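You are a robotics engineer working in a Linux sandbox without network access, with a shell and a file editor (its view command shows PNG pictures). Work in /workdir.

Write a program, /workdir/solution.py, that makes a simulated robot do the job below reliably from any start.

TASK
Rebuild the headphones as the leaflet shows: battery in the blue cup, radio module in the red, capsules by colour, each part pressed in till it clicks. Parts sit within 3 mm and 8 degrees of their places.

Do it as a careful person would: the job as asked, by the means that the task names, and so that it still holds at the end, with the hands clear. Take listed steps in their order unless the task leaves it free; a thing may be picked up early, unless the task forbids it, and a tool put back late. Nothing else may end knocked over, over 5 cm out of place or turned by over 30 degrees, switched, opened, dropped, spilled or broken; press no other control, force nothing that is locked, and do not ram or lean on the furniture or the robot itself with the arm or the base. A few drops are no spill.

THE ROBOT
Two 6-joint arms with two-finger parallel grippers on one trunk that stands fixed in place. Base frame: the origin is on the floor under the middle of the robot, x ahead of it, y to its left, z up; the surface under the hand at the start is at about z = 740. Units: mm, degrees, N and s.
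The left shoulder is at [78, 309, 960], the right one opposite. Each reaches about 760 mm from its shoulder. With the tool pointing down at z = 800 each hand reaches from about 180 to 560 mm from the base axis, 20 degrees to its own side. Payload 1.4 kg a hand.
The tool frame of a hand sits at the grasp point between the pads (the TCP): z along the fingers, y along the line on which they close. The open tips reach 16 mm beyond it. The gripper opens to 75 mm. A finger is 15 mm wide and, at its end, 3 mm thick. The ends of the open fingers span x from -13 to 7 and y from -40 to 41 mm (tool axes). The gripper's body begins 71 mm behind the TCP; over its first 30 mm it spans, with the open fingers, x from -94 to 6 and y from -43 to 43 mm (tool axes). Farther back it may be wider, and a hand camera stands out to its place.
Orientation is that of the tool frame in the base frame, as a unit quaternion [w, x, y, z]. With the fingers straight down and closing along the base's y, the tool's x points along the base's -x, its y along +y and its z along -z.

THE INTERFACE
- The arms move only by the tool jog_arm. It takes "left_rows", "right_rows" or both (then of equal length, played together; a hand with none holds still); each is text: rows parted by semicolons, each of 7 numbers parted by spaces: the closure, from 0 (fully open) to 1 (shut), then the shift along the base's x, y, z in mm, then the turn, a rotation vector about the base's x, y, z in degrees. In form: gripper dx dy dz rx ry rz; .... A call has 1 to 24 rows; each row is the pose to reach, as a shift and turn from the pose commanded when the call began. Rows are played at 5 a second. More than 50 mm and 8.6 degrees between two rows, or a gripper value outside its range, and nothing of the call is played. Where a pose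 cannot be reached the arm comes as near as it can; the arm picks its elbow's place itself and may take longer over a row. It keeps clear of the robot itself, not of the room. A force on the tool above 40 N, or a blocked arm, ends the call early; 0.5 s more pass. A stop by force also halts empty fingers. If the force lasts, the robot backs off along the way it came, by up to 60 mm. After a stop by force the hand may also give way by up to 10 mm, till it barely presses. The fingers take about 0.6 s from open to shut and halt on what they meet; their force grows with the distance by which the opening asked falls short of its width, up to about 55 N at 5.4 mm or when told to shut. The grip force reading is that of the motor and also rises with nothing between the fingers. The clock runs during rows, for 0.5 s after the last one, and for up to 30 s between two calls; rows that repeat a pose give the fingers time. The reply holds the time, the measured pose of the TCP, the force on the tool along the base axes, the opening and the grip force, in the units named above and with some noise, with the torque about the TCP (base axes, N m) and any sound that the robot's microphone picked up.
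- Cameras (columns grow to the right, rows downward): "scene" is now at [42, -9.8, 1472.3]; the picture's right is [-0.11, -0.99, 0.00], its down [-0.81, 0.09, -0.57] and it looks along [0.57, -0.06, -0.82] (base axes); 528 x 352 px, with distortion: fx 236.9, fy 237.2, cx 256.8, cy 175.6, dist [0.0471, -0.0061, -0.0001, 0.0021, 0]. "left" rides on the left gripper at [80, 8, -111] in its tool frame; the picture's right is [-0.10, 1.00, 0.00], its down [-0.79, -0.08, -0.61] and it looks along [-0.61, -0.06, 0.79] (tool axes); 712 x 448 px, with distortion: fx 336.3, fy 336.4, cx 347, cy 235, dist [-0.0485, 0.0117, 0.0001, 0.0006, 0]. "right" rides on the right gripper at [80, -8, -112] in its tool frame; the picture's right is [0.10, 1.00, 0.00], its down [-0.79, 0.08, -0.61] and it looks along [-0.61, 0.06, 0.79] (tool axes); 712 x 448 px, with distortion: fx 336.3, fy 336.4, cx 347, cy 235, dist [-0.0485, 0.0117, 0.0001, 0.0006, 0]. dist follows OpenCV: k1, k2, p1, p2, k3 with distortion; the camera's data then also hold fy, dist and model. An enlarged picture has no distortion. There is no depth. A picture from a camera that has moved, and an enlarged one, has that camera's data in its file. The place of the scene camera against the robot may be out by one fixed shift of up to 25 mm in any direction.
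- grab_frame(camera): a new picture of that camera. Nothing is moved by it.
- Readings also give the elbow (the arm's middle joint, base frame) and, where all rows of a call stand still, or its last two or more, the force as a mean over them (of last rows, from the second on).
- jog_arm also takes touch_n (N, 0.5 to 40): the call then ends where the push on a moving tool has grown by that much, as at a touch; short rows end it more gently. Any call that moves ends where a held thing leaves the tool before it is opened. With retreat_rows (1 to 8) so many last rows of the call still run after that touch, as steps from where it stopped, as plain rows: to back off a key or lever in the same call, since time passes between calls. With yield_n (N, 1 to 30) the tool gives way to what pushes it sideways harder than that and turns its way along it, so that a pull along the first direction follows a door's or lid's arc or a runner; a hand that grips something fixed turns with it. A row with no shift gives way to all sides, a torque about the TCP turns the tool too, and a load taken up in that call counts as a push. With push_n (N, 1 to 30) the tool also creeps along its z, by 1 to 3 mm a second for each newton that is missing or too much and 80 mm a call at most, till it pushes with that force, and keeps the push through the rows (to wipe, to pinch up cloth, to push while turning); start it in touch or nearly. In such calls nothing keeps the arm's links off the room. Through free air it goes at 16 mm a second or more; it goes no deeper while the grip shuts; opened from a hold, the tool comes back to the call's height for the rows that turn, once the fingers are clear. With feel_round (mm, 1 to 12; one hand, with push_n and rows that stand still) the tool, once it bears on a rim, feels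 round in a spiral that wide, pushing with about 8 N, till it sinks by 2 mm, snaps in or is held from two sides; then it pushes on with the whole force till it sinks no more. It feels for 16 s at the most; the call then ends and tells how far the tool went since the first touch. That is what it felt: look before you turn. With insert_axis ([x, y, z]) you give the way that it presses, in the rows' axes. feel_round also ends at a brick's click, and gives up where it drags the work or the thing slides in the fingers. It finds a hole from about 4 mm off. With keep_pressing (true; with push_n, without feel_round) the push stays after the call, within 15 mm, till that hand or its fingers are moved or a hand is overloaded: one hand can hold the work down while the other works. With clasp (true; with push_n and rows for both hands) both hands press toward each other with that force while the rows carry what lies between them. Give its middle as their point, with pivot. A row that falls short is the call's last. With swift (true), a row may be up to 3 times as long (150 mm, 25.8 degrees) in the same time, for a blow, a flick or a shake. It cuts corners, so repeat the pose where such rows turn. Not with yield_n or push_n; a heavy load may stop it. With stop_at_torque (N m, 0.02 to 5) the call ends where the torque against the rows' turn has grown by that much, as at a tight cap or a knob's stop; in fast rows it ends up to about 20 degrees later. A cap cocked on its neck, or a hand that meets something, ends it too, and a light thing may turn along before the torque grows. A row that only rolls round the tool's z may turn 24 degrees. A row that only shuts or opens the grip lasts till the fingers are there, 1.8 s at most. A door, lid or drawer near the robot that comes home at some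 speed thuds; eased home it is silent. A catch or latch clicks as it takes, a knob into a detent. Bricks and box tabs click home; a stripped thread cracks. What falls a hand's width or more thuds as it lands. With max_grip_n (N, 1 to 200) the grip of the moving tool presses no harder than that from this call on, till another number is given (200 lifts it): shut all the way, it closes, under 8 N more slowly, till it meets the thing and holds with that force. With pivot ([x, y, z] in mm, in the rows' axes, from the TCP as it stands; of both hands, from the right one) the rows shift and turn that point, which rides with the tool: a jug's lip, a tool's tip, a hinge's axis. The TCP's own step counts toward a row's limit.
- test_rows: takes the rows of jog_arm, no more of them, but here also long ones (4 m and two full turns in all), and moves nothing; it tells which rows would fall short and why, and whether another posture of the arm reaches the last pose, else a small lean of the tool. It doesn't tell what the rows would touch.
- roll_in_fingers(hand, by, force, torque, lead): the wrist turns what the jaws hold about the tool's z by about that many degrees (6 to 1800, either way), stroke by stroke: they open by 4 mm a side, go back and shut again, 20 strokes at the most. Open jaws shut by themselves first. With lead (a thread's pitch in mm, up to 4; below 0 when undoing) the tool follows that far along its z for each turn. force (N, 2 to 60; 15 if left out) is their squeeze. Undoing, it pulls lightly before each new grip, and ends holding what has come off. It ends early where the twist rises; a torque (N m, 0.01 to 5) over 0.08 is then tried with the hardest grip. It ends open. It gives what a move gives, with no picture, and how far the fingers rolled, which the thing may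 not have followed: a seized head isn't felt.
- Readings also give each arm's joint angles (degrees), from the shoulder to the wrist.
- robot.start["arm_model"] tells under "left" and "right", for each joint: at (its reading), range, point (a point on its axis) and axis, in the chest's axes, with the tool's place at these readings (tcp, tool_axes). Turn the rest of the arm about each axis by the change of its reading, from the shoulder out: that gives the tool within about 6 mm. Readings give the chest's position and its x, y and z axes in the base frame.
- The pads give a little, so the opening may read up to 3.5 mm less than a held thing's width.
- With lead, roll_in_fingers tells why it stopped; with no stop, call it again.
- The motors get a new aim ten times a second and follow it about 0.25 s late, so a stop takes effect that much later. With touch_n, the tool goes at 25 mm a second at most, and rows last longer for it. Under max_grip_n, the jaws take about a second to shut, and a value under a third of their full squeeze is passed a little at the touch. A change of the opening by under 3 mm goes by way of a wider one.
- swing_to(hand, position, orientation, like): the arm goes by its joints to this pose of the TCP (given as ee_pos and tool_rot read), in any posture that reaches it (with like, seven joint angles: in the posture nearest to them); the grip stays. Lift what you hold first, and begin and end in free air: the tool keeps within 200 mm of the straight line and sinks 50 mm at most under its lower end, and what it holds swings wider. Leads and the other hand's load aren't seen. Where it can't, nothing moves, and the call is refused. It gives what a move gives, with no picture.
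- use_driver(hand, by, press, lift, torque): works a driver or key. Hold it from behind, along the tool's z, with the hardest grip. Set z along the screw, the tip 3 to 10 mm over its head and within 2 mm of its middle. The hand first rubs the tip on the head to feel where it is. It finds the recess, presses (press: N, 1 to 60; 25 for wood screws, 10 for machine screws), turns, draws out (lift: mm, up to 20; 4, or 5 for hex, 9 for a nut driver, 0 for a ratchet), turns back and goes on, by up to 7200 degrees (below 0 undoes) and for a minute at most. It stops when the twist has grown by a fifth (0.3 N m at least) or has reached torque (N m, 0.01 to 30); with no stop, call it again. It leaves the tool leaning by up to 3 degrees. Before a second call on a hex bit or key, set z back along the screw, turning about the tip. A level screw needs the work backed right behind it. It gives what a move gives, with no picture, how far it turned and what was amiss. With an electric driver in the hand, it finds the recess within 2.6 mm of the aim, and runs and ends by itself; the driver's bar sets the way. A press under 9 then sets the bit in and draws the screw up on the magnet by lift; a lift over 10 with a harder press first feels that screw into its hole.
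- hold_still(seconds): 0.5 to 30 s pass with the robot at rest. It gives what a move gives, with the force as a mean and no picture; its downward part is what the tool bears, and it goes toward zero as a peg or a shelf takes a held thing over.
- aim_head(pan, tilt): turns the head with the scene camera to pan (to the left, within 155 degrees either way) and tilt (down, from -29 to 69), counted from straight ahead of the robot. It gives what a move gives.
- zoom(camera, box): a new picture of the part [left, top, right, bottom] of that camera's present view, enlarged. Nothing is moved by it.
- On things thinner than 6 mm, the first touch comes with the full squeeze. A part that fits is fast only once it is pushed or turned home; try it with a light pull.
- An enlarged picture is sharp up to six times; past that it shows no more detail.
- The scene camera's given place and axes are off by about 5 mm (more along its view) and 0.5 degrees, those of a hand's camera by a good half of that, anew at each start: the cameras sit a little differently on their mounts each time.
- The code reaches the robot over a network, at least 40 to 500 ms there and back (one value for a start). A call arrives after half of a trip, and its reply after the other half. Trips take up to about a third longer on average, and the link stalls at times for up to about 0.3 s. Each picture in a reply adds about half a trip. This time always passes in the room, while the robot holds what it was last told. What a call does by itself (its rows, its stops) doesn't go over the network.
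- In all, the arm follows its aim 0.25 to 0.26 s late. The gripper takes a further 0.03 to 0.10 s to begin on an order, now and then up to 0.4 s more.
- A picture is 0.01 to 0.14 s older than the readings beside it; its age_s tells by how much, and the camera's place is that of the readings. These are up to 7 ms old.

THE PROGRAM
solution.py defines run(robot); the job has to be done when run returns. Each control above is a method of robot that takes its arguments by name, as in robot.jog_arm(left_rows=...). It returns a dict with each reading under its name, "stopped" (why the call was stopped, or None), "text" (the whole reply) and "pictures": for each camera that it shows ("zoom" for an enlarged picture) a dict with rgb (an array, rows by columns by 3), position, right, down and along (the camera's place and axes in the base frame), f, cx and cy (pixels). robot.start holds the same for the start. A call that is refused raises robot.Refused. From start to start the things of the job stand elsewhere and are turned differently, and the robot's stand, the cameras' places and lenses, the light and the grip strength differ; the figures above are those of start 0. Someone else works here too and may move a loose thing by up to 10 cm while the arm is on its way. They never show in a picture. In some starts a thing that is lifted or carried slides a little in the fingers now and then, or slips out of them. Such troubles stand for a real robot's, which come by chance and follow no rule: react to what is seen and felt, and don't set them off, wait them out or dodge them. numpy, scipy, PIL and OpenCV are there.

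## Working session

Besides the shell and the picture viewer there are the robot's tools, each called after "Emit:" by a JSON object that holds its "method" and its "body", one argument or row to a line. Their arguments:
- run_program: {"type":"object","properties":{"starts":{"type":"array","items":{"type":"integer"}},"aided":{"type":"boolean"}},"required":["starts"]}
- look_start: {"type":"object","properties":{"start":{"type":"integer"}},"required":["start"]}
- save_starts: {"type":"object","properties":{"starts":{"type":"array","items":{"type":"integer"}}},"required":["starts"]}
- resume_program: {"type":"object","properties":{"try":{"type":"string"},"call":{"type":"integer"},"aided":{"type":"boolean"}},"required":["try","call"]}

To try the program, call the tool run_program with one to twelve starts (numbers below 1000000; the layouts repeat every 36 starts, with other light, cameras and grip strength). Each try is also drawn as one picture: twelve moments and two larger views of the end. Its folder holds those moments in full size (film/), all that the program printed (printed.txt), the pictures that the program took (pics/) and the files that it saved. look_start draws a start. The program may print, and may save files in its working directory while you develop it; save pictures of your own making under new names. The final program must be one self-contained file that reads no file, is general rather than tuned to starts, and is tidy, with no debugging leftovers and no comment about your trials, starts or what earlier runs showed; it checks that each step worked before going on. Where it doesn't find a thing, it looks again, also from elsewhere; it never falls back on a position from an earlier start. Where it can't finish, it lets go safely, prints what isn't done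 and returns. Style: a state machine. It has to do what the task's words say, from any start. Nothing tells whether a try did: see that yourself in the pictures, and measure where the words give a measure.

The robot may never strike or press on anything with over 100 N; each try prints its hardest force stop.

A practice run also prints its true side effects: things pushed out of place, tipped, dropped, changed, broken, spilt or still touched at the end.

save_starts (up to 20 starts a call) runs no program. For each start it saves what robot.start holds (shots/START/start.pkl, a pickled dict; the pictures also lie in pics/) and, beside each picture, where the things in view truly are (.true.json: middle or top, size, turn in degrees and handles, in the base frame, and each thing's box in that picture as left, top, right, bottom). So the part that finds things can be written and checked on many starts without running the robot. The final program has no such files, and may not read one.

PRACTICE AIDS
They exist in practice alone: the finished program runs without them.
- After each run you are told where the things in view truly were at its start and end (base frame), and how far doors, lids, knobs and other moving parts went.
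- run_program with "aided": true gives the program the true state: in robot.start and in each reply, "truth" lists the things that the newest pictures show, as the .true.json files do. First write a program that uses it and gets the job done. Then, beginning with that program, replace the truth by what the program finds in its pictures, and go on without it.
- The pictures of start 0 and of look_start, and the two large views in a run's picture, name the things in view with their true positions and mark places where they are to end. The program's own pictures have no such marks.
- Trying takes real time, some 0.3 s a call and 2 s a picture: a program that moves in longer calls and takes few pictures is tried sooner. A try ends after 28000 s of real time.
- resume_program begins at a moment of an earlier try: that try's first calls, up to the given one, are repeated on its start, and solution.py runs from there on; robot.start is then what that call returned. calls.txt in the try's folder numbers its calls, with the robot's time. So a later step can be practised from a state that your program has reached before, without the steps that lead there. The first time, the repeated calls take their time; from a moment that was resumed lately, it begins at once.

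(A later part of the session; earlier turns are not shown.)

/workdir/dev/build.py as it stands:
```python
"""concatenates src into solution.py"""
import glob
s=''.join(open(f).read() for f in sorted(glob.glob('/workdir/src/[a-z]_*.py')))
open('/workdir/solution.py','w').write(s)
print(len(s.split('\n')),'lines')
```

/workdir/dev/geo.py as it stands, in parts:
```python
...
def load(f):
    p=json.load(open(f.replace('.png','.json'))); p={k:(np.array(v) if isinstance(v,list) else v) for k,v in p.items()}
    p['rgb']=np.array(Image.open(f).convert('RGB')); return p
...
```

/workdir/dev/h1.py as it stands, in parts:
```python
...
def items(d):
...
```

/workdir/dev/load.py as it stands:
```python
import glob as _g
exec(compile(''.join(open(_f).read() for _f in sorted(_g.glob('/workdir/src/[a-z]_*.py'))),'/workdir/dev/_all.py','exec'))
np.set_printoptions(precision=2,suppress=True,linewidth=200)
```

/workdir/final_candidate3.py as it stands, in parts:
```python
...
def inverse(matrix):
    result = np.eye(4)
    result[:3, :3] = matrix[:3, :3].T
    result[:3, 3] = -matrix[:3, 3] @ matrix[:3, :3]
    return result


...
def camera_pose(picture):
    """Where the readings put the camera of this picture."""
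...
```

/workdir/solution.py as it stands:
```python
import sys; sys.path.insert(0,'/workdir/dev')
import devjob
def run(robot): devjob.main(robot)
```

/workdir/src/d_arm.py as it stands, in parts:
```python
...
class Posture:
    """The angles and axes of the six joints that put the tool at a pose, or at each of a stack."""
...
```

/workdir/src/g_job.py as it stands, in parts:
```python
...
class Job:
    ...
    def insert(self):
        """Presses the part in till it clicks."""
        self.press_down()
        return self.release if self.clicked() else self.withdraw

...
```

```bash
cd /workdir; python3 dev/brief.py 045 | cut -c1-330; grep -h overreach runs/045*/log.txt | tr '\n' ';'; cat > dev/span.py <<'F'
import json,sys,glob,os; sys.path.insert(0,'/workdir/dev')
from load import *
Ms={}
for s,g in (('right',1),('left',-1)):
    M=np.eye(4); M[:3,:3]=Rotation.from_matrix(np.array([[0.10*g,1,0],[-0.79,0.08*g,-0.61],[-0.61,0.06*g,0.79]]).T).as_matrix(); M[:3,3]=(80,-8*g,-112); Ms[s]=M
for d in sorted(glob.glob('/workdir/runs/%s_*'%sys.argv[1])):
    out={}
    for f in sorted(glob.glob(d+'/pics/*_left.json')+glob.glob(d+'/pics/*_right.json')):
        s=f.split('_')[-1][:-5]; T=camera_pose(json.load(open(f)))@inverse(Ms[s]); out.setdefault(s,[]).append(float(Posture(s,T).span))
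    print(d[14:],{s:(round(max(v)),sum(x>509 for x in v)) for s,v in sorted(out.items())},len(open(d+'/calls.txt').readlines()))
F
echo; python3 dev/span.py 045
```

```text
045_start205  [battery l10] 
 radio mod r32 insert: o o o snap [baffle ri l0] [baffle ri r19] [blue caps l19] [red capsu r26] [ear pad l32] [ear pad r19] 
 frame l26 [-59. 13. 0. 0. 0. -99.] APPROACH insert: snap FINISH NOTE overreach -17 24 END real 756 cpu 28
045_start25  [battery l10] [radio mod r32] [baffle ri l0] 
 baffle ri r19 #170 held(T 0.95 [-0.9, -0.2, 0.6, 0.5, -3.5, -0.1]) NOTE slid [-0.9 -0.2 0.6 0.5 -3.5 -0.1] snap [blue caps l19] 
 red capsu r19 #247 held(T 0.52 [0.2, -0.2, 0.1, 0.0, 0.2, -0.1]) insert: snap [ear pad l32] [ear pad r19] 
 frame l19 [ -32. 159. 0. 0. -0. -117.] APPROACH insert: snap FINISH NOTE overreach -19 23 END real 813 cpu 30
045_start29 
 battery l19 insert: o o o snap [radio mod r26] [baffle ri l0] [baffle ri r26] [blue caps l19] 
 red capsu r32 #237 held(T 0.66 [-0.2, 0.2, 0.2, -0.1, -0.2, 0.4]) insert: snap [ear pad l32] 
 ear pad r-30 [-139. -19. 0. 0. 0. 0.] [ear pad r26] 
 frame l26 [ -60. 177. 0. -0. 0. -103.] APPROACH insert: snap FINISH NOTE overreach 10 14 END real 751 cpu 25
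045_start41  [battery l0] [radio mod r10] [baffle ri l0] [baffle ri r0] [blue caps l0] [red capsu r0] [ear pad l0] [ear pad r0] 
 cushion r0 [ 53. -219. -0. 0. -0. 72.] SET_DOWN APPROACH #368 held(T 0.96 [1.6, -0.1, 1.5, 0.5, 0.3, 0.1]) NOTE slid [ 1.6 -0.1 1.5 0.5 0.3 0.1] insert: snap FINISH NOTE overreach -4 -6 END real 827 cpu 21
045_start47 
 battery r26 #42 search(batte F) HUNT #46 search(batte T) 
 battery r26 #62 held(T 0.67 [0.1, -0.2, 0.1, -0.0, -0.0, 0.2]) insert: snap [radio mod r0] 
 baffle ri l26 [baffle ri l26] [baffle ri r0] [blue caps r26] [red capsu r0] 
 ear pad l32 #290 held(T 0.56 [0.2, 0.7, 0.9, -1.0, -0.3, 1.9]) insert: o o o snap 
 ear pad r26 #324 search(ear F) HUNT [ear pad r26] 
 frame r10 [-29. 107. 0. 0. 0. 85.] APPROACH insert: snap FINISH NOTE overreach -6 21 END real 847 cpu 26
045_start52  [battery l32] [radio mod l10] [baffle ri l32] [baffle ri l0] 
 blue caps l32 #179 held(F 0.44 [0.0, 0.0, 0.0, 0.0, 0.0, 0.0]) insert: snap [red capsu l10] 
 ear pad r32 [-274. 59. -0. -0. -0. -54.] SET_DOWN [ear pad l32] 
 ear pad l0 insert: snap APPROACH insert: snap FINISH NOTE overreach 1 -3 END real 767 cpu 25
045_start57  [battery l32] [radio mod r10] [baffle ri l26] [baffle ri r0] [blue caps r26] [red capsu r0] [ear pad l26] 
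 ear pad r0 #291 held(T 0.51 [-2.7, 0.2, 0.1, -0.3, 0.2, -1.4]) insert: snap 
 frame r0 [-58. 13. 0. -0. 0. -99.] APPROACH insert: snap FINISH NOTE overreach 10 -12 END real 728 cpu 25
045_start61  [battery l10] 
 radio mod r32 insert: o o o o WITHDRAW WITHDRAW PUT_BACK SET_DOWN 
 radio mod r26 #145 held(T 0.60 [-0.2, -0.0, 0.0, -0.0, -0.0, 0.2]) insert: snap [baffle ri l0] 
 baffle ri r19 insert: o snap [blue caps l0] [red capsu r26] 
 ear pad l32 #342 STOP(stopped in row 2 (left hand): the held thing left ) NOTE travel failed [-122. -121.4 11.4 0.2 -1.9 16.3] RECOVER SCAN #347 search(ear T) 
 ear pad l26 #363 held(T 0.55 [3.7, -3.2, 9.6, 6.7, -1.2, -3.4]) NOTE slid [ 3.7 -3.2 9.6 6.7 -1.2 -3.4] PUT_BACK SET_DOWN [ear pad l26] 
 ear pad r26 #425 held(F 0.32 [0.0, 0.0, 0.0, 0.0, 0.0, 0.0]) insert: snap 
 frame l32 [ 2. 6. 0. -0. 0. -100.] APPROACH #486 held(T 0.95 [0.1, 0.1, 2.2, -0.4, -1.1, 0.1]) NOTE slid [ 0.1 0.1 2.2 -0.4 -1.1 0.1] insert: snap FINISH NOTE overreach -17 23 END real 1028 cpu 30
    NOTE overreach -15 23;    NOTE overreach -17 24;    NOTE overreach -18 22;    NOTE overreach -19 23;    NOTE overreach 3 7;    NOTE overreach 10 14;    NOTE overreach -3 -6;    NOTE overreach -4 -6;    NOTE overreach -7 21;    NOTE overreach -6 21;    NOTE overreach 1 -3;    NOTE overreach 1 -3;    NOTE overreach 9 -13;    NOTE overreach 10 -12;    NOTE overreach -16 22;    NOTE overreach -17 23;
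045_start205 {'left': (478, 0), 'right': (511, 3)} 401
045_start25 {'left': (480, 0), 'right': (515, 5)} 405
045_start29 {'left': (498, 0), 'right': (504, 0)} 405
045_start41 {'left': (488, 0), 'right': (461, 0)} 405
045_start47 {'left': (484, 0), 'right': (506, 0)} 425
045_start52 {'left': (503, 0), 'right': (494, 0)} 395
045_start57 {'left': (498, 0), 'right': (477, 0)} 373
045_start61 {'left': (478, 0), 'right': (509, 0)} 512
```

```bash
cd /workdir && cp -r src src_bak11 && python3 dev/build.py && python3 -m py_compile solution.py && wc solution.py && awk 'length>120' solution.py | head && cp solution.py final_candidate4.py && diff final_candidate3.py final_candidate4.py
```

```text
1969 lines
 1968 11296 94380 solution.py
724a725,730
>     def overreach(self):
>         """How much more the arm's errors make it stretch, far out over the table."""
>         sign = SIDES[self.side]
>         far = tool_pose((540, 100 * sign, TABLE + 60), -22 * sign, 15)
>         return Posture(self.side, self.reading_for(far)).span - Posture(self.side, far).span
> 
1262a1269
> LONGEST_SPAN = 509.0
1346,1347c1353,1354
<     def __init__(self, world):
<         self.world = world
---
>     def __init__(self, world, arms):
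>         self.world, self.arms = world, arms
1355c1362
<         """Tool poses like one that has failed cost more, and are barred after a second failure."""
---
>         """Tool poses like a failed one cost more. A second failure bars them, and so does a straight elbow."""
1360c1367,1368
<         return np.where(count < 2, 4 * count, np.inf)
---
>         span = Posture(side, raised(tools, HOVER)).span + self.arms[side].overreach()
>         return np.where((count < 2) & (span < LONGEST_SPAN), 4 * count, np.inf)
1543c1551
<         self.planner = Planner(self.world)
---
>         self.planner = Planner(self.world, self.arms)
1832a1841,1842
>         if self.clicked():
>             return self.release
1903a1914,1915
>         if self.clicked():
>             return self.release
```

Emit:
{"method": "run_program", "body": {
  "starts": [212,213,214,215,216,217,218,219,220,221,222,223]
}}

```text
start 212: the program ran to its end; ended at 744 s after 422 calls; force stops 0; side effects: none; picture: runs/046_start212/film.png
truly, at the start (base frame, mm): bare headphone frame middle [643.0, 1.0, 753.0], turned -92.0 degrees; headphone battery middle [486.0, 12.0, 746.0], turned -125.0 degrees; radio module middle [499.0, -71.0, 746.0], turned -126.0 degrees; baffle ring middle [497.0, 218.0, 748.0], turned 61.0 degrees; blue speaker capsule middle [384.0, 202.0, 748.0], turned 138.0 degrees; ear pad middle [684.0, 197.0, 753.0], turned -155.0 degrees; baffle ring middle [533.0, -210.0, 748.0], turned 84.0 degrees; red speaker capsule middle [444.0, -253.0, 748.0], turned 94.0 degrees; ear pad middle [674.0, -200.0, 753.0], turned -117.0 degrees; headband cushion middle [464.0, 78.0, 753.0], turned 174.0 degrees; brown carton right bottom flap middle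 [460.0, 660.0, 744.0], turned to -0.0 degrees (shut 90.0, open 0.0); blue tape gun middle [564.0, 449.0, 769.0], turned 10.0 degrees; brown carton back bottom flap middle [456.0, 690.0, 751.0], turned to 0.0 degrees (shut 90.0, open 0.0); brown carton right wall middle [540.0, 660.0, 744.0], turned to 2.0 degrees (shut 90.0, open 0.0); brown carton back wall middle [540.0, 690.0, 751.0], turned to 178.0 degrees (shut 90.0, open 0.0); wheelhouse roof middle [545.0, -372.0, 751.0], turned -70.0 degrees
truly, at the end (base frame, mm): bare headphone frame middle [580.0, -104.0, 753.0], turned -164.0 degrees; baffle ring middle [625.0, -32.0, 769.0], turned -104.0 degrees; blue speaker capsule middle [625.0, -32.0, 778.0], turned 3.0 degrees; ear pad middle [625.0, -32.0, 788.0], turned 126.0 degrees; baffle ring middle [504.0, -68.0, 769.0], turned 17.0 degrees; red speaker capsule middle [504.0, -68.0, 778.0], turned 29.0 degrees; ear pad middle [504.0, -68.0, 788.0], turned -177.0 degrees; headband cushion middle [605.0, -189.0, 756.0], turned -164.0 degrees; brown carton right bottom flap middle [460.0, 660.0, 744.0], turned to -0.0 degrees (shut 90.0, open 0.0); brown carton back bottom flap middle [456.0, 690.0, 751.0], turned to 0.0 degrees (shut 90.0, open 0.0); wheelhouse middle [530.0, -445.0, 755.0], turned -105.0 degrees; brown carton right wall middle [540.0, 660.0, 744.0], turned to 2.0 degrees (shut 90.0, open 0.0); wheelhouse roof middle [545.0, -372.0, 751.0], turned -70.0 degrees; blue tape gun middle [564.0, 449.0, 769.0], turned 10.0 degrees; brown carton back wall middle [540.0, 690.0, 751.0], turned to 178.0 degrees (shut 90.0, open 0.0); model sea base middle [572.0, -670.0, 756.0], turned -90.0 degrees
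truly, parts that move: brown carton right bottom flap turns from 90 (shut) to 0 (open) degrees: -0 at the start, -0 to -0 on the way, -0 at the end; brown carton back bottom flap turns from 90 (shut) to 0 (open) degrees: 0 at the start, 0 to 0 on the way, 0 at the end; brown carton right wall turns from 90 (shut) to 0 (open) degrees: 2 at the start, 2 to 2 on the way, 2 at the end; brown carton back wall turns from 90 (shut) to 0 (open) degrees: 178 at the start, 178 to 178 on the way, 178 at the end
The headphones are rebuilt.

start 213: the program ran to its end; ended at 601 s after 373 calls; force stops 0; side effects: none; picture: runs/046_start213/film.png
truly, at the start (base frame, mm): bare headphone frame middle [499.0, 88.0, 753.0], turned -91.0 degrees; headphone battery middle [303.0, 257.0, 746.0], turned 158.0 degrees; radio module middle [335.0, 18.0, 746.0], turned 15.0 degrees; baffle ring middle [433.0, 293.0, 748.0], turned -86.0 degrees; blue speaker capsule middle [285.0, 372.0, 748.0], turned -12.0 degrees; ear pad middle [591.0, 295.0, 753.0], turned 131.0 degrees; baffle ring middle [418.0, -79.0, 748.0], turned 179.0 degrees; red speaker capsule middle [262.0, -136.0, 748.0], turned 73.0 degrees; ear pad middle [566.0, -120.0, 753.0], turned -48.0 degrees; headband cushion middle [321.0, 114.0, 753.0], turned -40.0 degrees; wheelhouse roof middle [445.0, -272.0, 751.0], turned -70.0 degrees; wheelhouse middle [430.0, -345.0, 755.0], turned -105.0 degrees; deckhouse middle [575.0, -315.0, 755.0], turned -28.0 degrees
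truly, at the end (base frame, mm): bare headphone frame middle [421.0, 210.0, 753.0], turned -33.0 degrees; baffle ring middle [337.0, 197.0, 769.0], turned 59.0 degrees; blue speaker capsule middle [337.0, 197.0, 778.0], turned 45.0 degrees; ear pad middle [337.0, 197.0, 788.0], turned -158.0 degrees; baffle ring middle [443.0, 129.0, 769.0], turned 124.0 degrees; red speaker capsule middle [443.0, 129.0, 778.0], turned 101.0 degrees; ear pad middle [443.0, 129.0, 788.0], turned 22.0 degrees; headband cushion middle [468.0, 285.0, 756.0], turned -33.0 degrees; blue tape gun middle [464.0, 549.0, 769.0], turned 10.0 degrees; model sea base middle [472.0, -570.0, 756.0], turned -90.0 degrees; wheelhouse middle [430.0, -345.0, 755.0], turned -105.0 degrees; brown carton back bottom flap middle [356.0, 790.0, 751.0], turned to 0.0 degrees (shut 90.0, open 0.0); brown carton right wall middle [440.0, 760.0, 744.0], turned to 2.0 degrees (shut 90.0, open 0.0); wheelhouse roof middle [445.0, -272.0, 751.0], turned -70.0 degrees; brown carton back wall middle [440.0, 790.0, 751.0], turned to 178.0 degrees (shut 90.0, open 0.0); model hull middle [625.0, -570.0, 760.0], turned -88.0 degrees
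truly, parts that move: brown carton back bottom flap turns from 90 (shut) to 0 (open) degrees: 0 at the start, 0 to 0 on the way, 0 at the end; brown carton back wall turns from 90 (shut) to 0 (open) degrees: 178 at the start, 178 to 178 on the way, 178 at the end; brown carton right wall turns from 90 (shut) to 0 (open) degrees: 2 at the start, 2 to 2 on the way, 2 at the end; brown carton right bottom flap turns from 90 (shut) to 0 (open) degrees: -0 at the start, -0 to -0 on the way, -0 at the end
The headphones are rebuilt.

start 214: the program ran to its end; ended at 613 s after 428 calls; force stops 0; side effects: none; picture: runs/046_start214/film.png
truly, at the start (base frame, mm): bare headphone frame middle [583.0, 45.0, 753.0], turned -87.0 degrees; headphone battery middle [342.0, 180.0, 746.0], turned -36.0 degrees; radio module middle [354.0, 56.0, 746.0], turned 117.0 degrees; baffle ring middle [526.0, 282.0, 748.0], turned -83.0 degrees; blue speaker capsule middle [414.0, 234.0, 748.0], turned -74.0 degrees; ear pad middle [643.0, 334.0, 753.0], turned 168.0 degrees; baffle ring middle [477.0, -140.0, 748.0], turned -54.0 degrees; red speaker capsule middle [343.0, -192.0, 748.0], turned 104.0 degrees; ear pad middle [627.0, -158.0, 753.0], turned -110.0 degrees; headband cushion middle [426.0, 365.0, 753.0], turned 179.0 degrees; wheelhouse roof middle [495.0, -322.0, 751.0], turned -70.0 degrees; wheelhouse middle [480.0, -395.0, 755.0], turned -105.0 degrees; blue tape gun middle [514.0, 499.0, 769.0], turned 10.0 degrees
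truly, at the end (base frame, mm): bare headphone frame middle [452.0, 156.0, 753.0], turned -166.0 degrees; baffle ring middle [500.0, 226.0, 769.0], turned -145.0 degrees; blue speaker capsule middle [500.0, 226.0, 778.0], turned -116.0 degrees; ear pad middle [500.0, 226.0, 788.0], turned 83.0 degrees; baffle ring middle [377.0, 195.0, 769.0], turned -58.0 degrees; red speaker capsule middle [377.0, 195.0, 778.0], turned 90.0 degrees; ear pad middle [377.0, 195.0, 788.0], turned -173.0 degrees; headband cushion middle [474.0, 70.0, 756.0], turned -166.0 degrees; brown carton right bottom flap middle [410.0, 710.0, 744.0], turned to -0.0 degrees (shut 90.0, open 0.0); wheelhouse middle [480.0, -395.0, 755.0], turned -105.0 degrees; blue tape gun middle [514.0, 499.0, 769.0], turned 10.0 degrees; brown carton back bottom flap middle [406.0, 740.0, 751.0], turned to 0.0 degrees (shut 90.0, open 0.0); model sea base middle [522.0, -620.0, 756.0], turned -90.0 degrees; wheelhouse roof middle [495.0, -322.0, 751.0], turned -70.0 degrees; brown carton back wall middle [490.0, 740.0, 751.0], turned to 178.0 degrees (shut 90.0, open 0.0); brown carton back top flap middle [574.0, 740.0, 751.0], turned to 0.0 degrees (shut 90.0, open 0.0)
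truly, parts that move: brown carton back wall turns from 90 (shut) to 0 (open) degrees: 178 at the start, 178 to 178 on the way, 178 at the end; brown carton right top flap turns from 90 (shut) to 0 (open) degrees: -0 at the start, -0 to -0 on the way, -0 at the end; brown carton back top flap turns from 90 (shut) to 0 (open) degrees: 0 at the start, 0 to 0 on the way, 0 at the end; brown carton right bottom flap turns from 90 (shut) to 0 (open) degrees: -0 at the start, -0 to -0 on the way, -0 at the end; brown carton back bottom flap turns from 90 (shut) to 0 (open) degrees: 0 at the start, 0 to 0 on the way, 0 at the end; brown carton right wall turns from 90 (shut) to 0 (open) degrees: 2 at the start, 2 to 2 on the way, 2 at the end
The headphones are rebuilt.

start 215: the program ran to its end; ended at 632 s after 418 calls; force stops 0; side effects: none; picture: runs/046_start215/film.png
truly, at the start (base frame, mm): bare headphone frame middle [590.0, -33.0, 753.0], turned -87.0 degrees; headphone battery middle [435.0, 48.0, 746.0], turned 73.0 degrees; radio module middle [434.0, -83.0, 746.0], turned -12.0 degrees; baffle ring middle [583.0, 152.0, 748.0], turned 80.0 degrees; blue speaker capsule middle [388.0, 229.0, 748.0], turned -58.0 degrees; ear pad middle [588.0, 279.0, 753.0], turned -104.0 degrees; baffle ring middle [483.0, -217.0, 748.0], turned 155.0 degrees; red speaker capsule middle [363.0, -205.0, 748.0], turned 138.0 degrees; ear pad middle [628.0, -234.0, 753.0], turned -134.0 degrees; headband cushion middle [437.0, 136.0, 753.0], turned 161.0 degrees; wheelhouse roof middle [495.0, -372.0, 751.0], turned -70.0 degrees; wheelhouse middle [480.0, -445.0, 755.0], turned -105.0 degrees
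truly, at the end (base frame, mm): bare headphone frame middle [472.0, -28.0, 753.0], turned 168.0 degrees; baffle ring middle [545.0, 14.0, 769.0], turned -99.0 degrees; blue speaker capsule middle [545.0, 14.0, 778.0], turned 150.0 degrees; ear pad middle [545.0, 14.0, 788.0], turned 143.0 degrees; baffle ring middle [422.0, 40.0, 769.0], turned 23.0 degrees; red speaker capsule middle [422.0, 40.0, 778.0], turned -19.0 degrees; ear pad middle [422.0, 40.0, 788.0], turned 149.0 degrees; headband cushion middle [455.0, -114.0, 756.0], turned 169.0 degrees; brown carton right bottom flap middle [410.0, 660.0, 744.0], turned to -0.0 degrees (shut 90.0, open 0.0); brown carton back bottom flap middle [406.0, 690.0, 751.0], turned to 0.0 degrees (shut 90.0, open 0.0); wheelhouse middle [480.0, -445.0, 755.0], turned -105.0 degrees; brown carton right wall middle [490.0, 660.0, 744.0], turned to 2.0 degrees (shut 90.0, open 0.0); blue tape gun middle [514.0, 449.0, 769.0], turned 10.0 degrees; brown carton back wall middle [490.0, 690.0, 751.0], turned to 178.0 degrees (shut 90.0, open 0.0); wheelhouse roof middle [495.0, -372.0, 751.0], turned -70.0 degrees; model sea base middle [522.0, -670.0, 756.0], turned -90.0 degrees
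truly, parts that move: brown carton right bottom flap turns from 90 (shut) to 0 (open) degrees: -0 at the start, -0 to -0 on the way, -0 at the end; brown carton back bottom flap turns from 90 (shut) to 0 (open) degrees: 0 at the start, 0 to 0 on the way, 0 at the end; brown carton right wall turns from 90 (shut) to 0 (open) degrees: 2 at the start, 2 to 2 on the way, 2 at the end; brown carton back wall turns from 90 (shut) to 0 (open) degrees: 178 at the start, 178 to 178 on the way, 178 at the end; brown carton front bottom flap turns from 90 (shut) to 0 (open) degrees: 0 at the start, 0 to 0 on the way, 0 at the end
The baffle ring has left the fingers and is looked for.
The headphones are rebuilt.

start 216: the program ran to its end; ended at 543 s after 384 calls; force stops 0; side effects: none; picture: runs/046_start216/film.png
truly, at the start (base frame, mm): bare headphone frame middle [492.0, -20.0, 753.0], turned -84.0 degrees; headphone battery middle [446.0, 140.0, 746.0], turned 76.0 degrees; radio module middle [340.0, -41.0, 746.0], turned 5.0 degrees; baffle ring middle [427.0, 242.0, 748.0], turned 85.0 degrees; blue speaker capsule middle [324.0, 166.0, 748.0], turned 100.0 degrees; ear pad middle [588.0, 228.0, 753.0], turned -101.0 degrees; baffle ring middle [302.0, -152.0, 748.0], turned 174.0 degrees; red speaker capsule middle [304.0, -260.0, 748.0], turned -129.0 degrees; ear pad middle [564.0, -249.0, 753.0], turned -158.0 degrees; headband cushion middle [289.0, 63.0, 753.0], turned 115.0 degrees; wheelhouse roof middle [445.0, -422.0, 751.0], turned -70.0 degrees; wheelhouse middle [430.0, -495.0, 755.0], turned -105.0 degrees; blue tape gun middle [464.0, 399.0, 769.0], turned 10.0 degrees; deckhouse middle [575.0, -465.0, 755.0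], turned -28.0 degrees
truly, at the end (base frame, mm): bare headphone frame middle [392.0, -85.0, 753.0], turned -26.0 degrees; baffle ring middle [310.0, -107.0, 769.0], turned 139.0 degrees; blue speaker capsule middle [310.0, -107.0, 778.0], turned 31.0 degrees; ear pad middle [310.0, -107.0, 788.0], turned -106.0 degrees; baffle ring middle [423.0, -163.0, 769.0], turned -136.0 degrees; red speaker capsule middle [423.0, -163.0, 778.0], turned 1.0 degrees; ear pad middle [423.0, -163.0, 788.0], turned -42.0 degrees; headband cushion middle [431.0, -6.0, 756.0], turned -26.0 degrees; brown carton right bottom flap middle [360.0, 610.0, 744.0], turned to -0.0 degrees (shut 90.0, open 0.0); brown carton back bottom flap middle [356.0, 640.0, 751.0], turned to 0.0 degrees (shut 90.0, open 0.0); wheelhouse middle [430.0, -495.0, 755.0], turned -105.0 degrees; brown carton right wall middle [440.0, 610.0, 744.0], turned to 2.0 degrees (shut 90.0, open 0.0); wheelhouse roof middle [445.0, -422.0, 751.0], turned -70.0 degrees; brown carton back wall middle [440.0, 640.0, 751.0], turned to 178.0 degrees (shut 90.0, open 0.0); blue tape gun middle [464.0, 399.0, 769.0], turned 10.0 degrees; brown carton front bottom flap middle [356.0, 780.0, 742.0], turned to 0.0 degrees (shut 90.0, open 0.0)
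truly, parts that move: brown carton right wall turns from 90 (shut) to 0 (open) degrees: 2 at the start, 2 to 2 on the way, 2 at the end; brown carton back wall turns from 90 (shut) to 0 (open) degrees: 178 at the start, 178 to 178 on the way, 178 at the end; brown carton right top flap turns from 90 (shut) to 0 (open) degrees: -0 at the start, -0 to -0 on the way, -0 at the end; brown carton back top flap turns from 90 (shut) to 0 (open) degrees: 0 at the start, 0 to 0 on the way, 0 at the end; brown carton right bottom flap turns from 90 (shut) to 0 (open) degrees: -0 at the start, -0 to -0 on the way, -0 at the end; brown carton back bottom flap turns from 90 (shut) to 0 (open) degrees: 0 at the start, 0 to 0 on the way, 0 at the end; brown carton front bottom flap turns from 90 (shut) to 0 (open) degrees: 0 at the start, 0 to 0 on the way, 0 at the end
The headphones are rebuilt.

start 217: the program ran to its end; ended at 512 s after 379 calls; force stops 0; side effects: none; picture: runs/046_start217/film.png
truly, at the start (base frame, mm): bare headphone frame middle [486.0, -57.0, 753.0], turned -83.0 degrees; headphone battery middle [324.0, 61.0, 746.0], turned -165.0 degrees; radio module middle [466.0, -252.0, 746.0], turned 176.0 degrees; baffle ring middle [457.0, 151.0, 748.0], turned -94.0 degrees; blue speaker capsule middle [357.0, 126.0, 748.0], turned -155.0 degrees; ear pad middle [655.0, 166.0, 753.0], turned -130.0 degrees; baffle ring middle [291.0, -74.0, 748.0], turned 158.0 degrees; red speaker capsule middle [329.0, -337.0, 748.0], turned 60.0 degrees; ear pad middle [589.0, -258.0, 753.0], turned 15.0 degrees; headband cushion middle [466.0, -328.0, 753.0], turned -167.0 degrees; brown carton right bottom flap middle [360.0, 560.0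, 744.0], turned to -0.0 degrees (shut 90.0, open 0.0); blue tape gun middle [464.0, 349.0, 769.0], turned 10.0 degrees; brown carton back bottom flap middle [356.0, 590.0, 751.0], turned to 0.0 degrees (shut 90.0, open 0.0); brown carton right wall middle [440.0, 560.0, 744.0], turned to 2.0 degrees (shut 90.0, open 0.0); brown carton back wall middle [440.0, 590.0, 751.0], turned to 178.0 degrees (shut 90.0, open 0.0); wheelhouse roof middle [445.0, -472.0, 751.0], turned -70.0 degrees
truly, at the end (base frame, mm): bare headphone frame middle [462.0, -174.0, 753.0], turned -148.0 degrees; baffle ring middle [487.0, -93.0, 769.0], turned -157.0 degrees; blue speaker capsule middle [487.0, -93.0, 778.0], turned -107.0 degrees; ear pad middle [487.0, -93.0, 788.0], turned 162.0 degrees; baffle ring middle [379.0, -159.0, 769.0], turned 11.0 degrees; red speaker capsule middle [379.0, -159.0, 778.0], turned 77.0 degrees; ear pad middle [379.0, -159.0, 788.0], turned 2.0 degrees; headband cushion middle [509.0, -249.0, 756.0], turned -149.0 degrees; brown carton right bottom flap middle [360.0, 560.0, 744.0], turned to -0.0 degrees (shut 90.0, open 0.0); brown carton back bottom flap middle [356.0, 590.0, 751.0], turned to 0.0 degrees (shut 90.0, open 0.0); wheelhouse middle [430.0, -545.0, 755.0], turned -105.0 degrees; wheelhouse roof middle [445.0, -472.0, 751.0], turned -70.0 degrees; brown carton right wall middle [440.0, 560.0, 744.0], turned to 2.0 degrees (shut 90.0, open 0.0); brown carton back wall middle [440.0, 590.0, 751.0], turned to 178.0 degrees (shut 90.0, open 0.0); brown carton front bottom flap middle [356.0, 730.0, 742.0], turned to 0.0 degrees (shut 90.0, open 0.0); brown carton left bottom flap middle [360.0, 760.0, 748.0], turned to 0.0 degrees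 (shut 90.0, open 0.0)
truly, parts that move: brown carton right bottom flap turns from 90 (shut) to 0 (open) degrees: -0 at the start, -0 to -0 on the way, -0 at the end; brown carton back bottom flap turns from 90 (shut) to 0 (open) degrees: 0 at the start, 0 to 0 on the way, 0 at the end; brown carton right wall turns from 90 (shut) to 0 (open) degrees: 2 at the start, 2 to 2 on the way, 2 at the end; brown carton back wall turns from 90 (shut) to 0 (open) degrees: 178 at the start, 178 to 178 on the way, 178 at the end; brown carton front bottom flap turns from 90 (shut) to 0 (open) degrees: 0 at the start, 0 to 0 on the way, 0 at the end; brown carton left bottom flap turns from 90 (shut) to 0 (open) degrees: 0 at the start, 0 to 0 on the way, 0 at the end
The headphones are rebuilt.

start 218: the program ran to its end; ended at 635 s after 384 calls; force stops 0; side effects: none; picture: runs/046_start218/film.png
truly, at the start (base frame, mm): bare headphone frame middle [468.0, -113.0, 753.0], turned -90.0 degrees; headphone battery middle [304.0, -56.0, 746.0], turned 81.0 degrees; radio module middle [237.0, -102.0, 746.0], turned -166.0 degrees; baffle ring middle [395.0, 145.0, 748.0], turned 65.0 degrees; blue speaker capsule middle [261.0, 124.0, 748.0], turned -25.0 degrees; ear pad middle [535.0, 82.0, 753.0], turned -70.0 degrees; baffle ring middle [359.0, -312.0, 748.0], turned 50.0 degrees; red speaker capsule middle [250.0, -242.0, 748.0], turned 75.0 degrees; ear pad middle [490.0, -298.0, 753.0], turned 168.0 degrees; headband cushion middle [299.0, 32.0, 753.0], turned -104.0 degrees; wheelhouse roof middle [395.0, -472.0, 751.0], turned -70.0 degrees; wheelhouse middle [380.0, -545.0, 755.0], turned -105.0 degrees; blue tape gun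 middle [414.0, 349.0, 769.0], turned 10.0 degrees; deckhouse middle [525.0, -515.0, 755.0], turned -28.0 degrees
truly, at the end (base frame, mm): bare headphone frame middle [469.0, -111.0, 753.0], turned -90.0 degrees; baffle ring middle [413.0, -48.0, 769.0], turned 178.0 degrees; blue speaker capsule middle [413.0, -48.0, 778.0], turned -82.0 degrees; ear pad middle [413.0, -48.0, 788.0], turned -100.0 degrees; baffle ring middle [413.0, -174.0, 769.0], turned 60.0 degrees; red speaker capsule middle [413.0, -174.0, 778.0], turned 2.0 degrees; ear pad middle [413.0, -174.0, 788.0], turned -142.0 degrees; headband cushion middle [558.0, -110.0, 756.0], turned -90.0 degrees; brown carton right bottom flap middle [310.0, 560.0, 744.0], turned to -0.0 degrees (shut 90.0, open 0.0); brown carton back bottom flap middle [306.0, 590.0, 751.0], turned to 0.0 degrees (shut 90.0, open 0.0); wheelhouse middle [380.0, -545.0, 755.0], turned -105.0 degrees; brown carton right wall middle [390.0, 560.0, 744.0], turned to 2.0 degrees (shut 90.0, open 0.0); wheelhouse roof middle [395.0, -472.0, 751.0], turned -70.0 degrees; brown carton back wall middle [390.0, 590.0, 751.0], turned to 178.0 degrees (shut 90.0, open 0.0); brown carton front bottom flap middle [306.0, 730.0, 742.0], turned to 0.0 degrees (shut 90.0, open 0.0); brown carton back top flap middle [474.0, 590.0, 751.0], turned to 0.0 degrees (shut 90.0, open 0.0)
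truly, parts that move: brown carton back bottom flap turns from 90 (shut) to 0 (open) degrees: 0 at the start, 0 to 0 on the way, 0 at the end; brown carton right bottom flap turns from 90 (shut) to 0 (open) degrees: -0 at the start, -0 to -0 on the way, -0 at the end; brown carton right wall turns from 90 (shut) to 0 (open) degrees: 2 at the start, 2 to 2 on the way, 2 at the end; brown carton back wall turns from 90 (shut) to 0 (open) degrees: 178 at the start, 178 to 178 on the way, 178 at the end; brown carton front bottom flap turns from 90 (shut) to 0 (open) degrees: 0 at the start, 0 to 0 on the way, 0 at the end; brown carton back top flap turns from 90 (shut) to 0 (open) degrees: 0 at the start, 0 to 0 on the way, 0 at the end; brown carton right top flap turns from 90 (shut) to 0 (open) degrees: -0 at the start, -0 to -0 on the way, -0 at the end
The headphones are rebuilt.

start 219: the program ran to its end; ended at 758 s after 419 calls; force stops 0; side effects: none; picture: runs/046_start219/film.png
truly, at the start (base frame, mm): bare headphone frame middle [575.0, 10.0, 753.0], turned 6.0 degrees; headphone battery middle [405.0, 51.0, 746.0], turned -127.0 degrees; radio module middle [522.0, -154.0, 746.0], turned 162.0 degrees; baffle ring middle [533.0, 185.0, 748.0], turned -93.0 degrees; blue speaker capsule middle [497.0, 313.0, 748.0], turned -140.0 degrees; ear pad middle [679.0, 260.0, 753.0], turned 60.0 degrees; baffle ring middle [487.0, -246.0, 748.0], turned 27.0 degrees; red speaker capsule middle [379.0, -224.0, 748.0], turned 13.0 degrees; ear pad middle [701.0, -177.0, 753.0], turned 85.0 degrees; headband cushion middle [402.0, -111.0, 753.0], turned 47.0 degrees; wheelhouse roof middle [545.0, -372.0, 751.0], turned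 -70.0 degrees; wheelhouse middle [530.0, -445.0, 755.0], turned -105.0 degrees; brown carton right bottom flap middle [460.0, 660.0, 744.0], turned to -0.0 degrees (shut 90.0, open 0.0); blue tape gun middle [564.0, 449.0, 769.0], turned 10.0 degrees; brown carton back bottom flap middle [456.0, 690.0, 751.0], turned to 0.0 degrees (shut 90.0, open 0.0); brown carton back wall middle [540.0, 690.0, 751.0], turned to 178.0 degrees (shut 90.0, open 0.0)
truly, at the end (base frame, mm): bare headphone frame middle [534.0, 20.0, 753.0], turned 48.0 degrees; baffle ring middle [533.0, -64.0, 769.0], turned 13.0 degrees; blue speaker capsule middle [533.0, -64.0, 778.0], turned 67.0 degrees; ear pad middle [533.0, -64.0, 788.0], turned 168.0 degrees; baffle ring middle [617.0, 29.0, 769.0], turned 133.0 degrees; red speaker capsule middle [617.0, 29.0, 778.0], turned 114.0 degrees; ear pad middle [617.0, 29.0, 788.0], turned -104.0 degrees; headband cushion middle [468.0, 80.0, 756.0], turned 48.0 degrees; brown carton back bottom flap middle [456.0, 690.0, 751.0], turned to 0.0 degrees (shut 90.0, open 0.0); wheelhouse middle [530.0, -445.0, 755.0], turned -105.0 degrees; wheelhouse roof middle [545.0, -372.0, 751.0], turned -70.0 degrees; blue tape gun middle [564.0, 449.0, 769.0], turned 10.0 degrees; brown carton back wall middle [540.0, 690.0, 751.0], turned to 178.0 degrees (shut 90.0, open 0.0); model sea base middle [572.0, -670.0, 756.0], turned -90.0 degrees; brown carton left bottom flap middle [460.0, 860.0, 748.0], turned to 0.0 degrees (shut 90.0, open 0.0); brown carton back top flap middle [624.0, 690.0, 751.0], turned to 0.0 degrees (shut 90.0, open 0.0)
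truly, parts that move: brown carton right bottom flap turns from 90 (shut) to 0 (open) degrees: -0 at the start, -0 to -0 on the way, -0 at the end; brown carton back bottom flap turns from 90 (shut) to 0 (open) degrees: 0 at the start, 0 to 0 on the way, 0 at the end; brown carton back wall turns from 90 (shut) to 0 (open) degrees: 178 at the start, 178 to 178 on the way, 178 at the end; brown carton right wall turns from 90 (shut) to 0 (open) degrees: 2 at the start, 2 to 2 on the way, 2 at the end; brown carton left bottom flap turns from 90 (shut) to 0 (open) degrees: 0 at the start, 0 to 0 on the way, 0 at the end; brown carton back top flap turns from 90 (shut) to 0 (open) degrees: 0 at the start, 0 to 0 on the way, 0 at the end; brown carton front bottom flap turns from 90 (shut) to 0 (open) degrees: 0 at the start, 0 to 0 on the way, 0 at the end
The headphones are rebuilt.

start 220: the program ran to its end; ended at 687 s after 412 calls; force stops 0; side effects: none; picture: runs/046_start220/film.png
truly, at the start (base frame, mm): bare headphone frame middle [469.0, 25.0, 753.0], turned -83.0 degrees; headphone battery middle [269.0, -15.0, 746.0], turned -148.0 degrees; radio module middle [388.0, -141.0, 746.0], turned -146.0 degrees; baffle ring middle [356.0, 214.0, 748.0], turned -146.0 degrees; blue speaker capsule middle [228.0, 81.0, 748.0], turned -163.0 degrees; ear pad middle [524.0, 221.0, 753.0], turned 67.0 degrees; baffle ring middle [399.0, -237.0, 748.0], turned 11.0 degrees; red speaker capsule middle [271.0, -200.0, 748.0], turned -12.0 degrees; ear pad middle [525.0, -186.0, 753.0], turned -16.0 degrees; headband cushion middle [279.0, -117.0, 753.0], turned 22.0 degrees; wheelhouse roof middle [395.0, -372.0, 751.0], turned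 -70.0 degrees; wheelhouse middle [380.0, -445.0, 755.0], turned -105.0 degrees; deckhouse middle [525.0, -415.0, 755.0], turned -28.0 degrees; model buoy middle [600.0, -490.0, 759.0], turned -90.0 degrees
truly, at the end (base frame, mm): bare headphone frame middle [422.0, 84.0, 753.0], turned -33.0 degrees; baffle ring middle [338.0, 72.0, 769.0], turned -82.0 degrees; blue speaker capsule middle [338.0, 72.0, 778.0], turned -117.0 degrees; ear pad middle [338.0, 72.0, 788.0], turned 96.0 degrees; baffle ring middle [444.0, 3.0, 769.0], turned -2.0 degrees; red speaker capsule middle [444.0, 3.0, 778.0], turned 76.0 degrees; ear pad middle [444.0, 3.0, 788.0], turned 38.0 degrees; headband cushion middle [248.0, -159.0, 753.0], turned 24.0 degrees; wheelhouse middle [380.0, -445.0, 755.0], turned -105.0 degrees; brown carton right bottom flap middle [310.0, 660.0, 744.0], turned to -0.0 degrees (shut 90.0, open 0.0); blue tape gun middle [414.0, 449.0, 769.0], turned 10.0 degrees; brown carton back bottom flap middle [306.0, 690.0, 751.0], turned to 0.0 degrees (shut 90.0, open 0.0); brown carton right wall middle [390.0, 660.0, 744.0], turned to 2.0 degrees (shut 90.0, open 0.0); wheelhouse roof middle [395.0, -372.0, 751.0], turned -70.0 degrees; brown carton back wall middle [390.0, 690.0, 751.0], turned to 178.0 degrees (shut 90.0, open 0.0); model sea base middle [422.0, -670.0, 756.0], turned -90.0 degrees
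truly, parts that move: brown carton right bottom flap turns from 90 (shut) to 0 (open) degrees: -0 at the start, -0 to -0 on the way, -0 at the end; brown carton back bottom flap turns from 90 (shut) to 0 (open) degrees: 0 at the start, 0 to 0 on the way, 0 at the end; brown carton right wall turns from 90 (shut) to 0 (open) degrees: 2 at the start, 2 to 2 on the way, 2 at the end; brown carton back wall turns from 90 (shut) to 0 (open) degrees: 178 at the start, 178 to 178 on the way, 178 at the end; brown carton back top flap turns from 90 (shut) to 0 (open) degrees: 0 at the start, 0 to 0 on the way, 0 at the end
Not done: cushion (band)

start 221: the program ran to its end; ended at 555 s after 399 calls; force stops 0; side effects: none; picture: runs/046_start221/film.png
truly, at the start (base frame, mm): bare headphone frame middle [478.0, 28.0, 753.0], turned -83.0 degrees; headphone battery middle [234.0, 188.0, 746.0], turned -86.0 degrees; radio module middle [285.0, -23.0, 746.0], turned 115.0 degrees; baffle ring middle [403.0, 270.0, 748.0], turned -106.0 degrees; blue speaker capsule middle [293.0, 266.0, 748.0], turned 142.0 degrees; ear pad middle [535.0, 272.0, 753.0], turned -93.0 degrees; baffle ring middle [358.0, -190.0, 748.0], turned 118.0 degrees; red speaker capsule middle [251.0, -189.0, 748.0], turned 78.0 degrees; ear pad middle [482.0, -187.0, 753.0], turned -5.0 degrees; headband cushion middle [274.0, 61.0, 753.0], turned 178.0 degrees; wheelhouse roof middle [395.0, -322.0, 751.0], turned -70.0 degrees; wheelhouse middle [380.0, -395.0, 755.0], turned -105.0 degrees; deckhouse middle [525.0, -365.0, 755.0], turned -28.0 degrees
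truly, at the end (base frame, mm): bare headphone frame middle [478.0, 30.0, 753.0], turned -82.0 degrees; baffle ring middle [414.0, 85.0, 769.0], turned -168.0 degrees; blue speaker capsule middle [414.0, 85.0, 778.0], turned 174.0 degrees; ear pad middle [414.0, 85.0, 788.0], turned -134.0 degrees; baffle ring middle [431.0, -40.0, 769.0], turned 18.0 degrees; red speaker capsule middle [431.0, -40.0, 778.0], turned 109.0 degrees; ear pad middle [431.0, -40.0, 788.0], turned -10.0 degrees; headband cushion middle [566.0, 41.0, 756.0], turned -82.0 degrees; blue tape gun middle [414.0, 499.0, 769.0], turned 10.0 degrees; wheelhouse middle [380.0, -395.0, 755.0], turned -105.0 degrees; model sea base middle [422.0, -620.0, 756.0], turned -90.0 degrees; brown carton back bottom flap middle [306.0, 740.0, 751.0], turned to 0.0 degrees (shut 90.0, open 0.0); wheelhouse roof middle [395.0, -322.0, 751.0], turned -70.0 degrees; brown carton back wall middle [390.0, 740.0, 751.0], turned to 178.0 degrees (shut 90.0, open 0.0); brown carton back top flap middle [474.0, 740.0, 751.0], turned to 0.0 degrees (shut 90.0, open 0.0); deckhouse middle [525.0, -365.0, 755.0], turned -28.0 degrees
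truly, parts that move: brown carton back bottom flap turns from 90 (shut) to 0 (open) degrees: 0 at the start, 0 to 0 on the way, 0 at the end; brown carton right top flap turns from 90 (shut) to 0 (open) degrees: -0 at the start, -0 to -0 on the way, -0 at the end; brown carton back top flap turns from 90 (shut) to 0 (open) degrees: 0 at the start, 0 to 0 on the way, 0 at the end; brown carton back wall turns from 90 (shut) to 0 (open) degrees: 178 at the start, 178 to 178 on the way, 178 at the end; brown carton right bottom flap turns from 90 (shut) to 0 (open) degrees: -0 at the start, -0 to -0 on the way, -0 at the end; brown carton right wall turns from 90 (shut) to 0 (open) degrees: 2 at the start, 2 to 2 on the way, 2 at the end
The headphones are rebuilt.

start 222: the program ran to its end; ended at 647 s after 380 calls; force stops 0; side effects: none; picture: runs/046_start222/film.png
truly, at the start (base frame, mm): bare headphone frame middle [575.0, -19.0, 753.0], turned 3.0 degrees; headphone battery middle [426.0, -40.0, 746.0], turned -92.0 degrees; radio module middle [408.0, 21.0, 746.0], turned 45.0 degrees; baffle ring middle [481.0, 175.0, 748.0], turned 38.0 degrees; blue speaker capsule middle [353.0, 210.0, 748.0], turned 104.0 degrees; ear pad middle [608.0, 192.0, 753.0], turned 177.0 degrees; baffle ring middle [496.0, -198.0, 748.0], turned -107.0 degrees; red speaker capsule middle [389.0, -170.0, 748.0], turned -60.0 degrees; ear pad middle [634.0, -202.0, 753.0], turned 12.0 degrees; headband cushion middle [335.0, -7.0, 753.0], turned -85.0 degrees; blue tape gun middle [514.0, 399.0, 769.0], turned 10.0 degrees; wheelhouse roof middle [495.0, -422.0, 751.0], turned -70.0 degrees
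truly, at the end (base frame, mm): bare headphone frame middle [514.0, -34.0, 753.0], turned -17.0 degrees; baffle ring middle [437.0, -69.0, 769.0], turned -33.0 degrees; blue speaker capsule middle [437.0, -69.0, 778.0], turned 130.0 degrees; ear pad middle [437.0, -69.0, 788.0], turned 146.0 degrees; baffle ring middle [558.0, -105.0, 769.0], turned -141.0 degrees; red speaker capsule middle [558.0, -105.0, 778.0], turned -75.0 degrees; ear pad middle [558.0, -105.0, 788.0], turned -3.0 degrees; headband cushion middle [539.0, 51.0, 756.0], turned -17.0 degrees; brown carton back bottom flap middle [406.0, 640.0, 751.0], turned to 0.0 degrees (shut 90.0, open 0.0); wheelhouse middle [480.0, -495.0, 755.0], turned -105.0 degrees; brown carton back wall middle [490.0, 640.0, 751.0], turned to 178.0 degrees (shut 90.0, open 0.0); wheelhouse roof middle [495.0, -422.0, 751.0], turned -70.0 degrees; blue tape gun middle [514.0, 399.0, 769.0], turned 10.0 degrees; brown carton front bottom flap middle [406.0, 780.0, 742.0], turned to 0.0 degrees (shut 90.0, open 0.0); brown carton left bottom flap middle [410.0, 810.0, 748.0], turned to 0.0 degrees (shut 90.0, open 0.0); model sea base middle [522.0, -720.0, 756.0], turned -90.0 degrees
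truly, parts that move: brown carton back bottom flap turns from 90 (shut) to 0 (open) degrees: 0 at the start, 0 to 0 on the way, 0 at the end; brown carton right wall turns from 90 (shut) to 0 (open) degrees: 2 at the start, 2 to 2 on the way, 2 at the end; brown carton back wall turns from 90 (shut) to 0 (open) degrees: 178 at the start, 178 to 178 on the way, 178 at the end; brown carton right top flap turns from 90 (shut) to 0 (open) degrees: -0 at the start, -0 to -0 on the way, -0 at the end; brown carton back top flap turns from 90 (shut) to 0 (open) degrees: 0 at the start, 0 to 0 on the way, 0 at the end; brown carton front bottom flap turns from 90 (shut) to 0 (open) degrees: 0 at the start, 0 to 0 on the way, 0 at the end; brown carton left bottom flap turns from 90 (shut) to 0 (open) degrees: 0 at the start, 0 to 0 on the way, 0 at the end; brown carton right bottom flap turns from 90 (shut) to 0 (open) degrees: -0 at the start, -0 to -0 on the way, -0 at the end
The headphones are rebuilt.

start 223: the program ran to its end; ended at 592 s after 383 calls; force stops 0; side effects: none; picture: runs/046_start223/film.png
truly, at the start (base frame, mm): bare headphone frame middle [514.0, -50.0, 753.0], turned -84.0 degrees; headphone battery middle [331.0, -4.0, 746.0], turned -142.0 degrees; radio module middle [375.0, -165.0, 746.0], turned 80.0 degrees; baffle ring middle [459.0, 182.0, 748.0], turned 180.0 degrees; blue speaker capsule middle [368.0, 90.0, 748.0], turned 0.0 degrees; ear pad middle [576.0, 235.0, 753.0], turned -11.0 degrees; baffle ring middle [478.0, -237.0, 748.0], turned -99.0 degrees; red speaker capsule middle [372.0, -252.0, 748.0], turned -126.0 degrees; ear pad middle [625.0, -270.0, 753.0], turned -94.0 degrees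; headband cushion middle [339.0, -103.0, 753.0], turned 179.0 degrees; wheelhouse roof middle [495.0, -422.0, 751.0], turned -70.0 degrees; wheelhouse middle [480.0, -495.0, 755.0], turned -105.0 degrees; deckhouse middle [625.0, -465.0, 755.0], turned -28.0 degrees
truly, at the end (base frame, mm): bare headphone frame middle [522.0, -127.0, 753.0], turned -167.0 degrees; baffle ring middle [570.0, -59.0, 769.0], turned 94.0 degrees; blue speaker capsule middle [570.0, -59.0, 778.0], turned 60.0 degrees; ear pad middle [570.0, -59.0, 788.0], turned -130.0 degrees; baffle ring middle [448.0, -87.0, 769.0], turned -106.0 degrees; red speaker capsule middle [448.0, -87.0, 778.0], turned 151.0 degrees; ear pad middle [448.0, -87.0, 788.0], turned -80.0 degrees; headband cushion middle [542.0, -214.0, 756.0], turned -166.0 degrees; brown carton right bottom flap middle [410.0, 610.0, 744.0], turned to -0.0 degrees (shut 90.0, open 0.0); brown carton back bottom flap middle [406.0, 640.0, 751.0], turned to 0.0 degrees (shut 90.0, open 0.0); wheelhouse middle [480.0, -495.0, 755.0], turned -105.0 degrees; brown carton right wall middle [490.0, 610.0, 744.0], turned to 2.0 degrees (shut 90.0, open 0.0); wheelhouse roof middle [495.0, -422.0, 751.0], turned -70.0 degrees; brown carton back wall middle [490.0, 640.0, 751.0], turned to 178.0 degrees (shut 90.0, open 0.0); blue tape gun middle [514.0, 399.0, 769.0], turned 10.0 degrees; brown carton front bottom flap middle [406.0, 780.0, 742.0], turned to 0.0 degrees (shut 90.0, open 0.0)
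truly, parts that move: brown carton back bottom flap turns from 90 (shut) to 0 (open) degrees: 0 at the start, 0 to 0 on the way, 0 at the end; brown carton right wall turns from 90 (shut) to 0 (open) degrees: 2 at the start, 2 to 2 on the way, 2 at the end; brown carton back wall turns from 90 (shut) to 0 (open) degrees: 178 at the start, 178 to 178 on the way, 178 at the end; brown carton front bottom flap turns from 90 (shut) to 0 (open) degrees: 0 at the start, 0 to 0 on the way, 0 at the end; brown carton left bottom flap turns from 90 (shut) to 0 (open) degrees: 0 at the start, 0 to 0 on the way, 0 at the end; brown carton back top flap turns from 90 (shut) to 0 (open) degrees: 0 at the start, 0 to 0 on the way, 0 at the end; brown carton right bottom flap turns from 90 (shut) to 0 (open) degrees: -0 at the start, -0 to -0 on the way, -0 at the end
The headphones are rebuilt.
```

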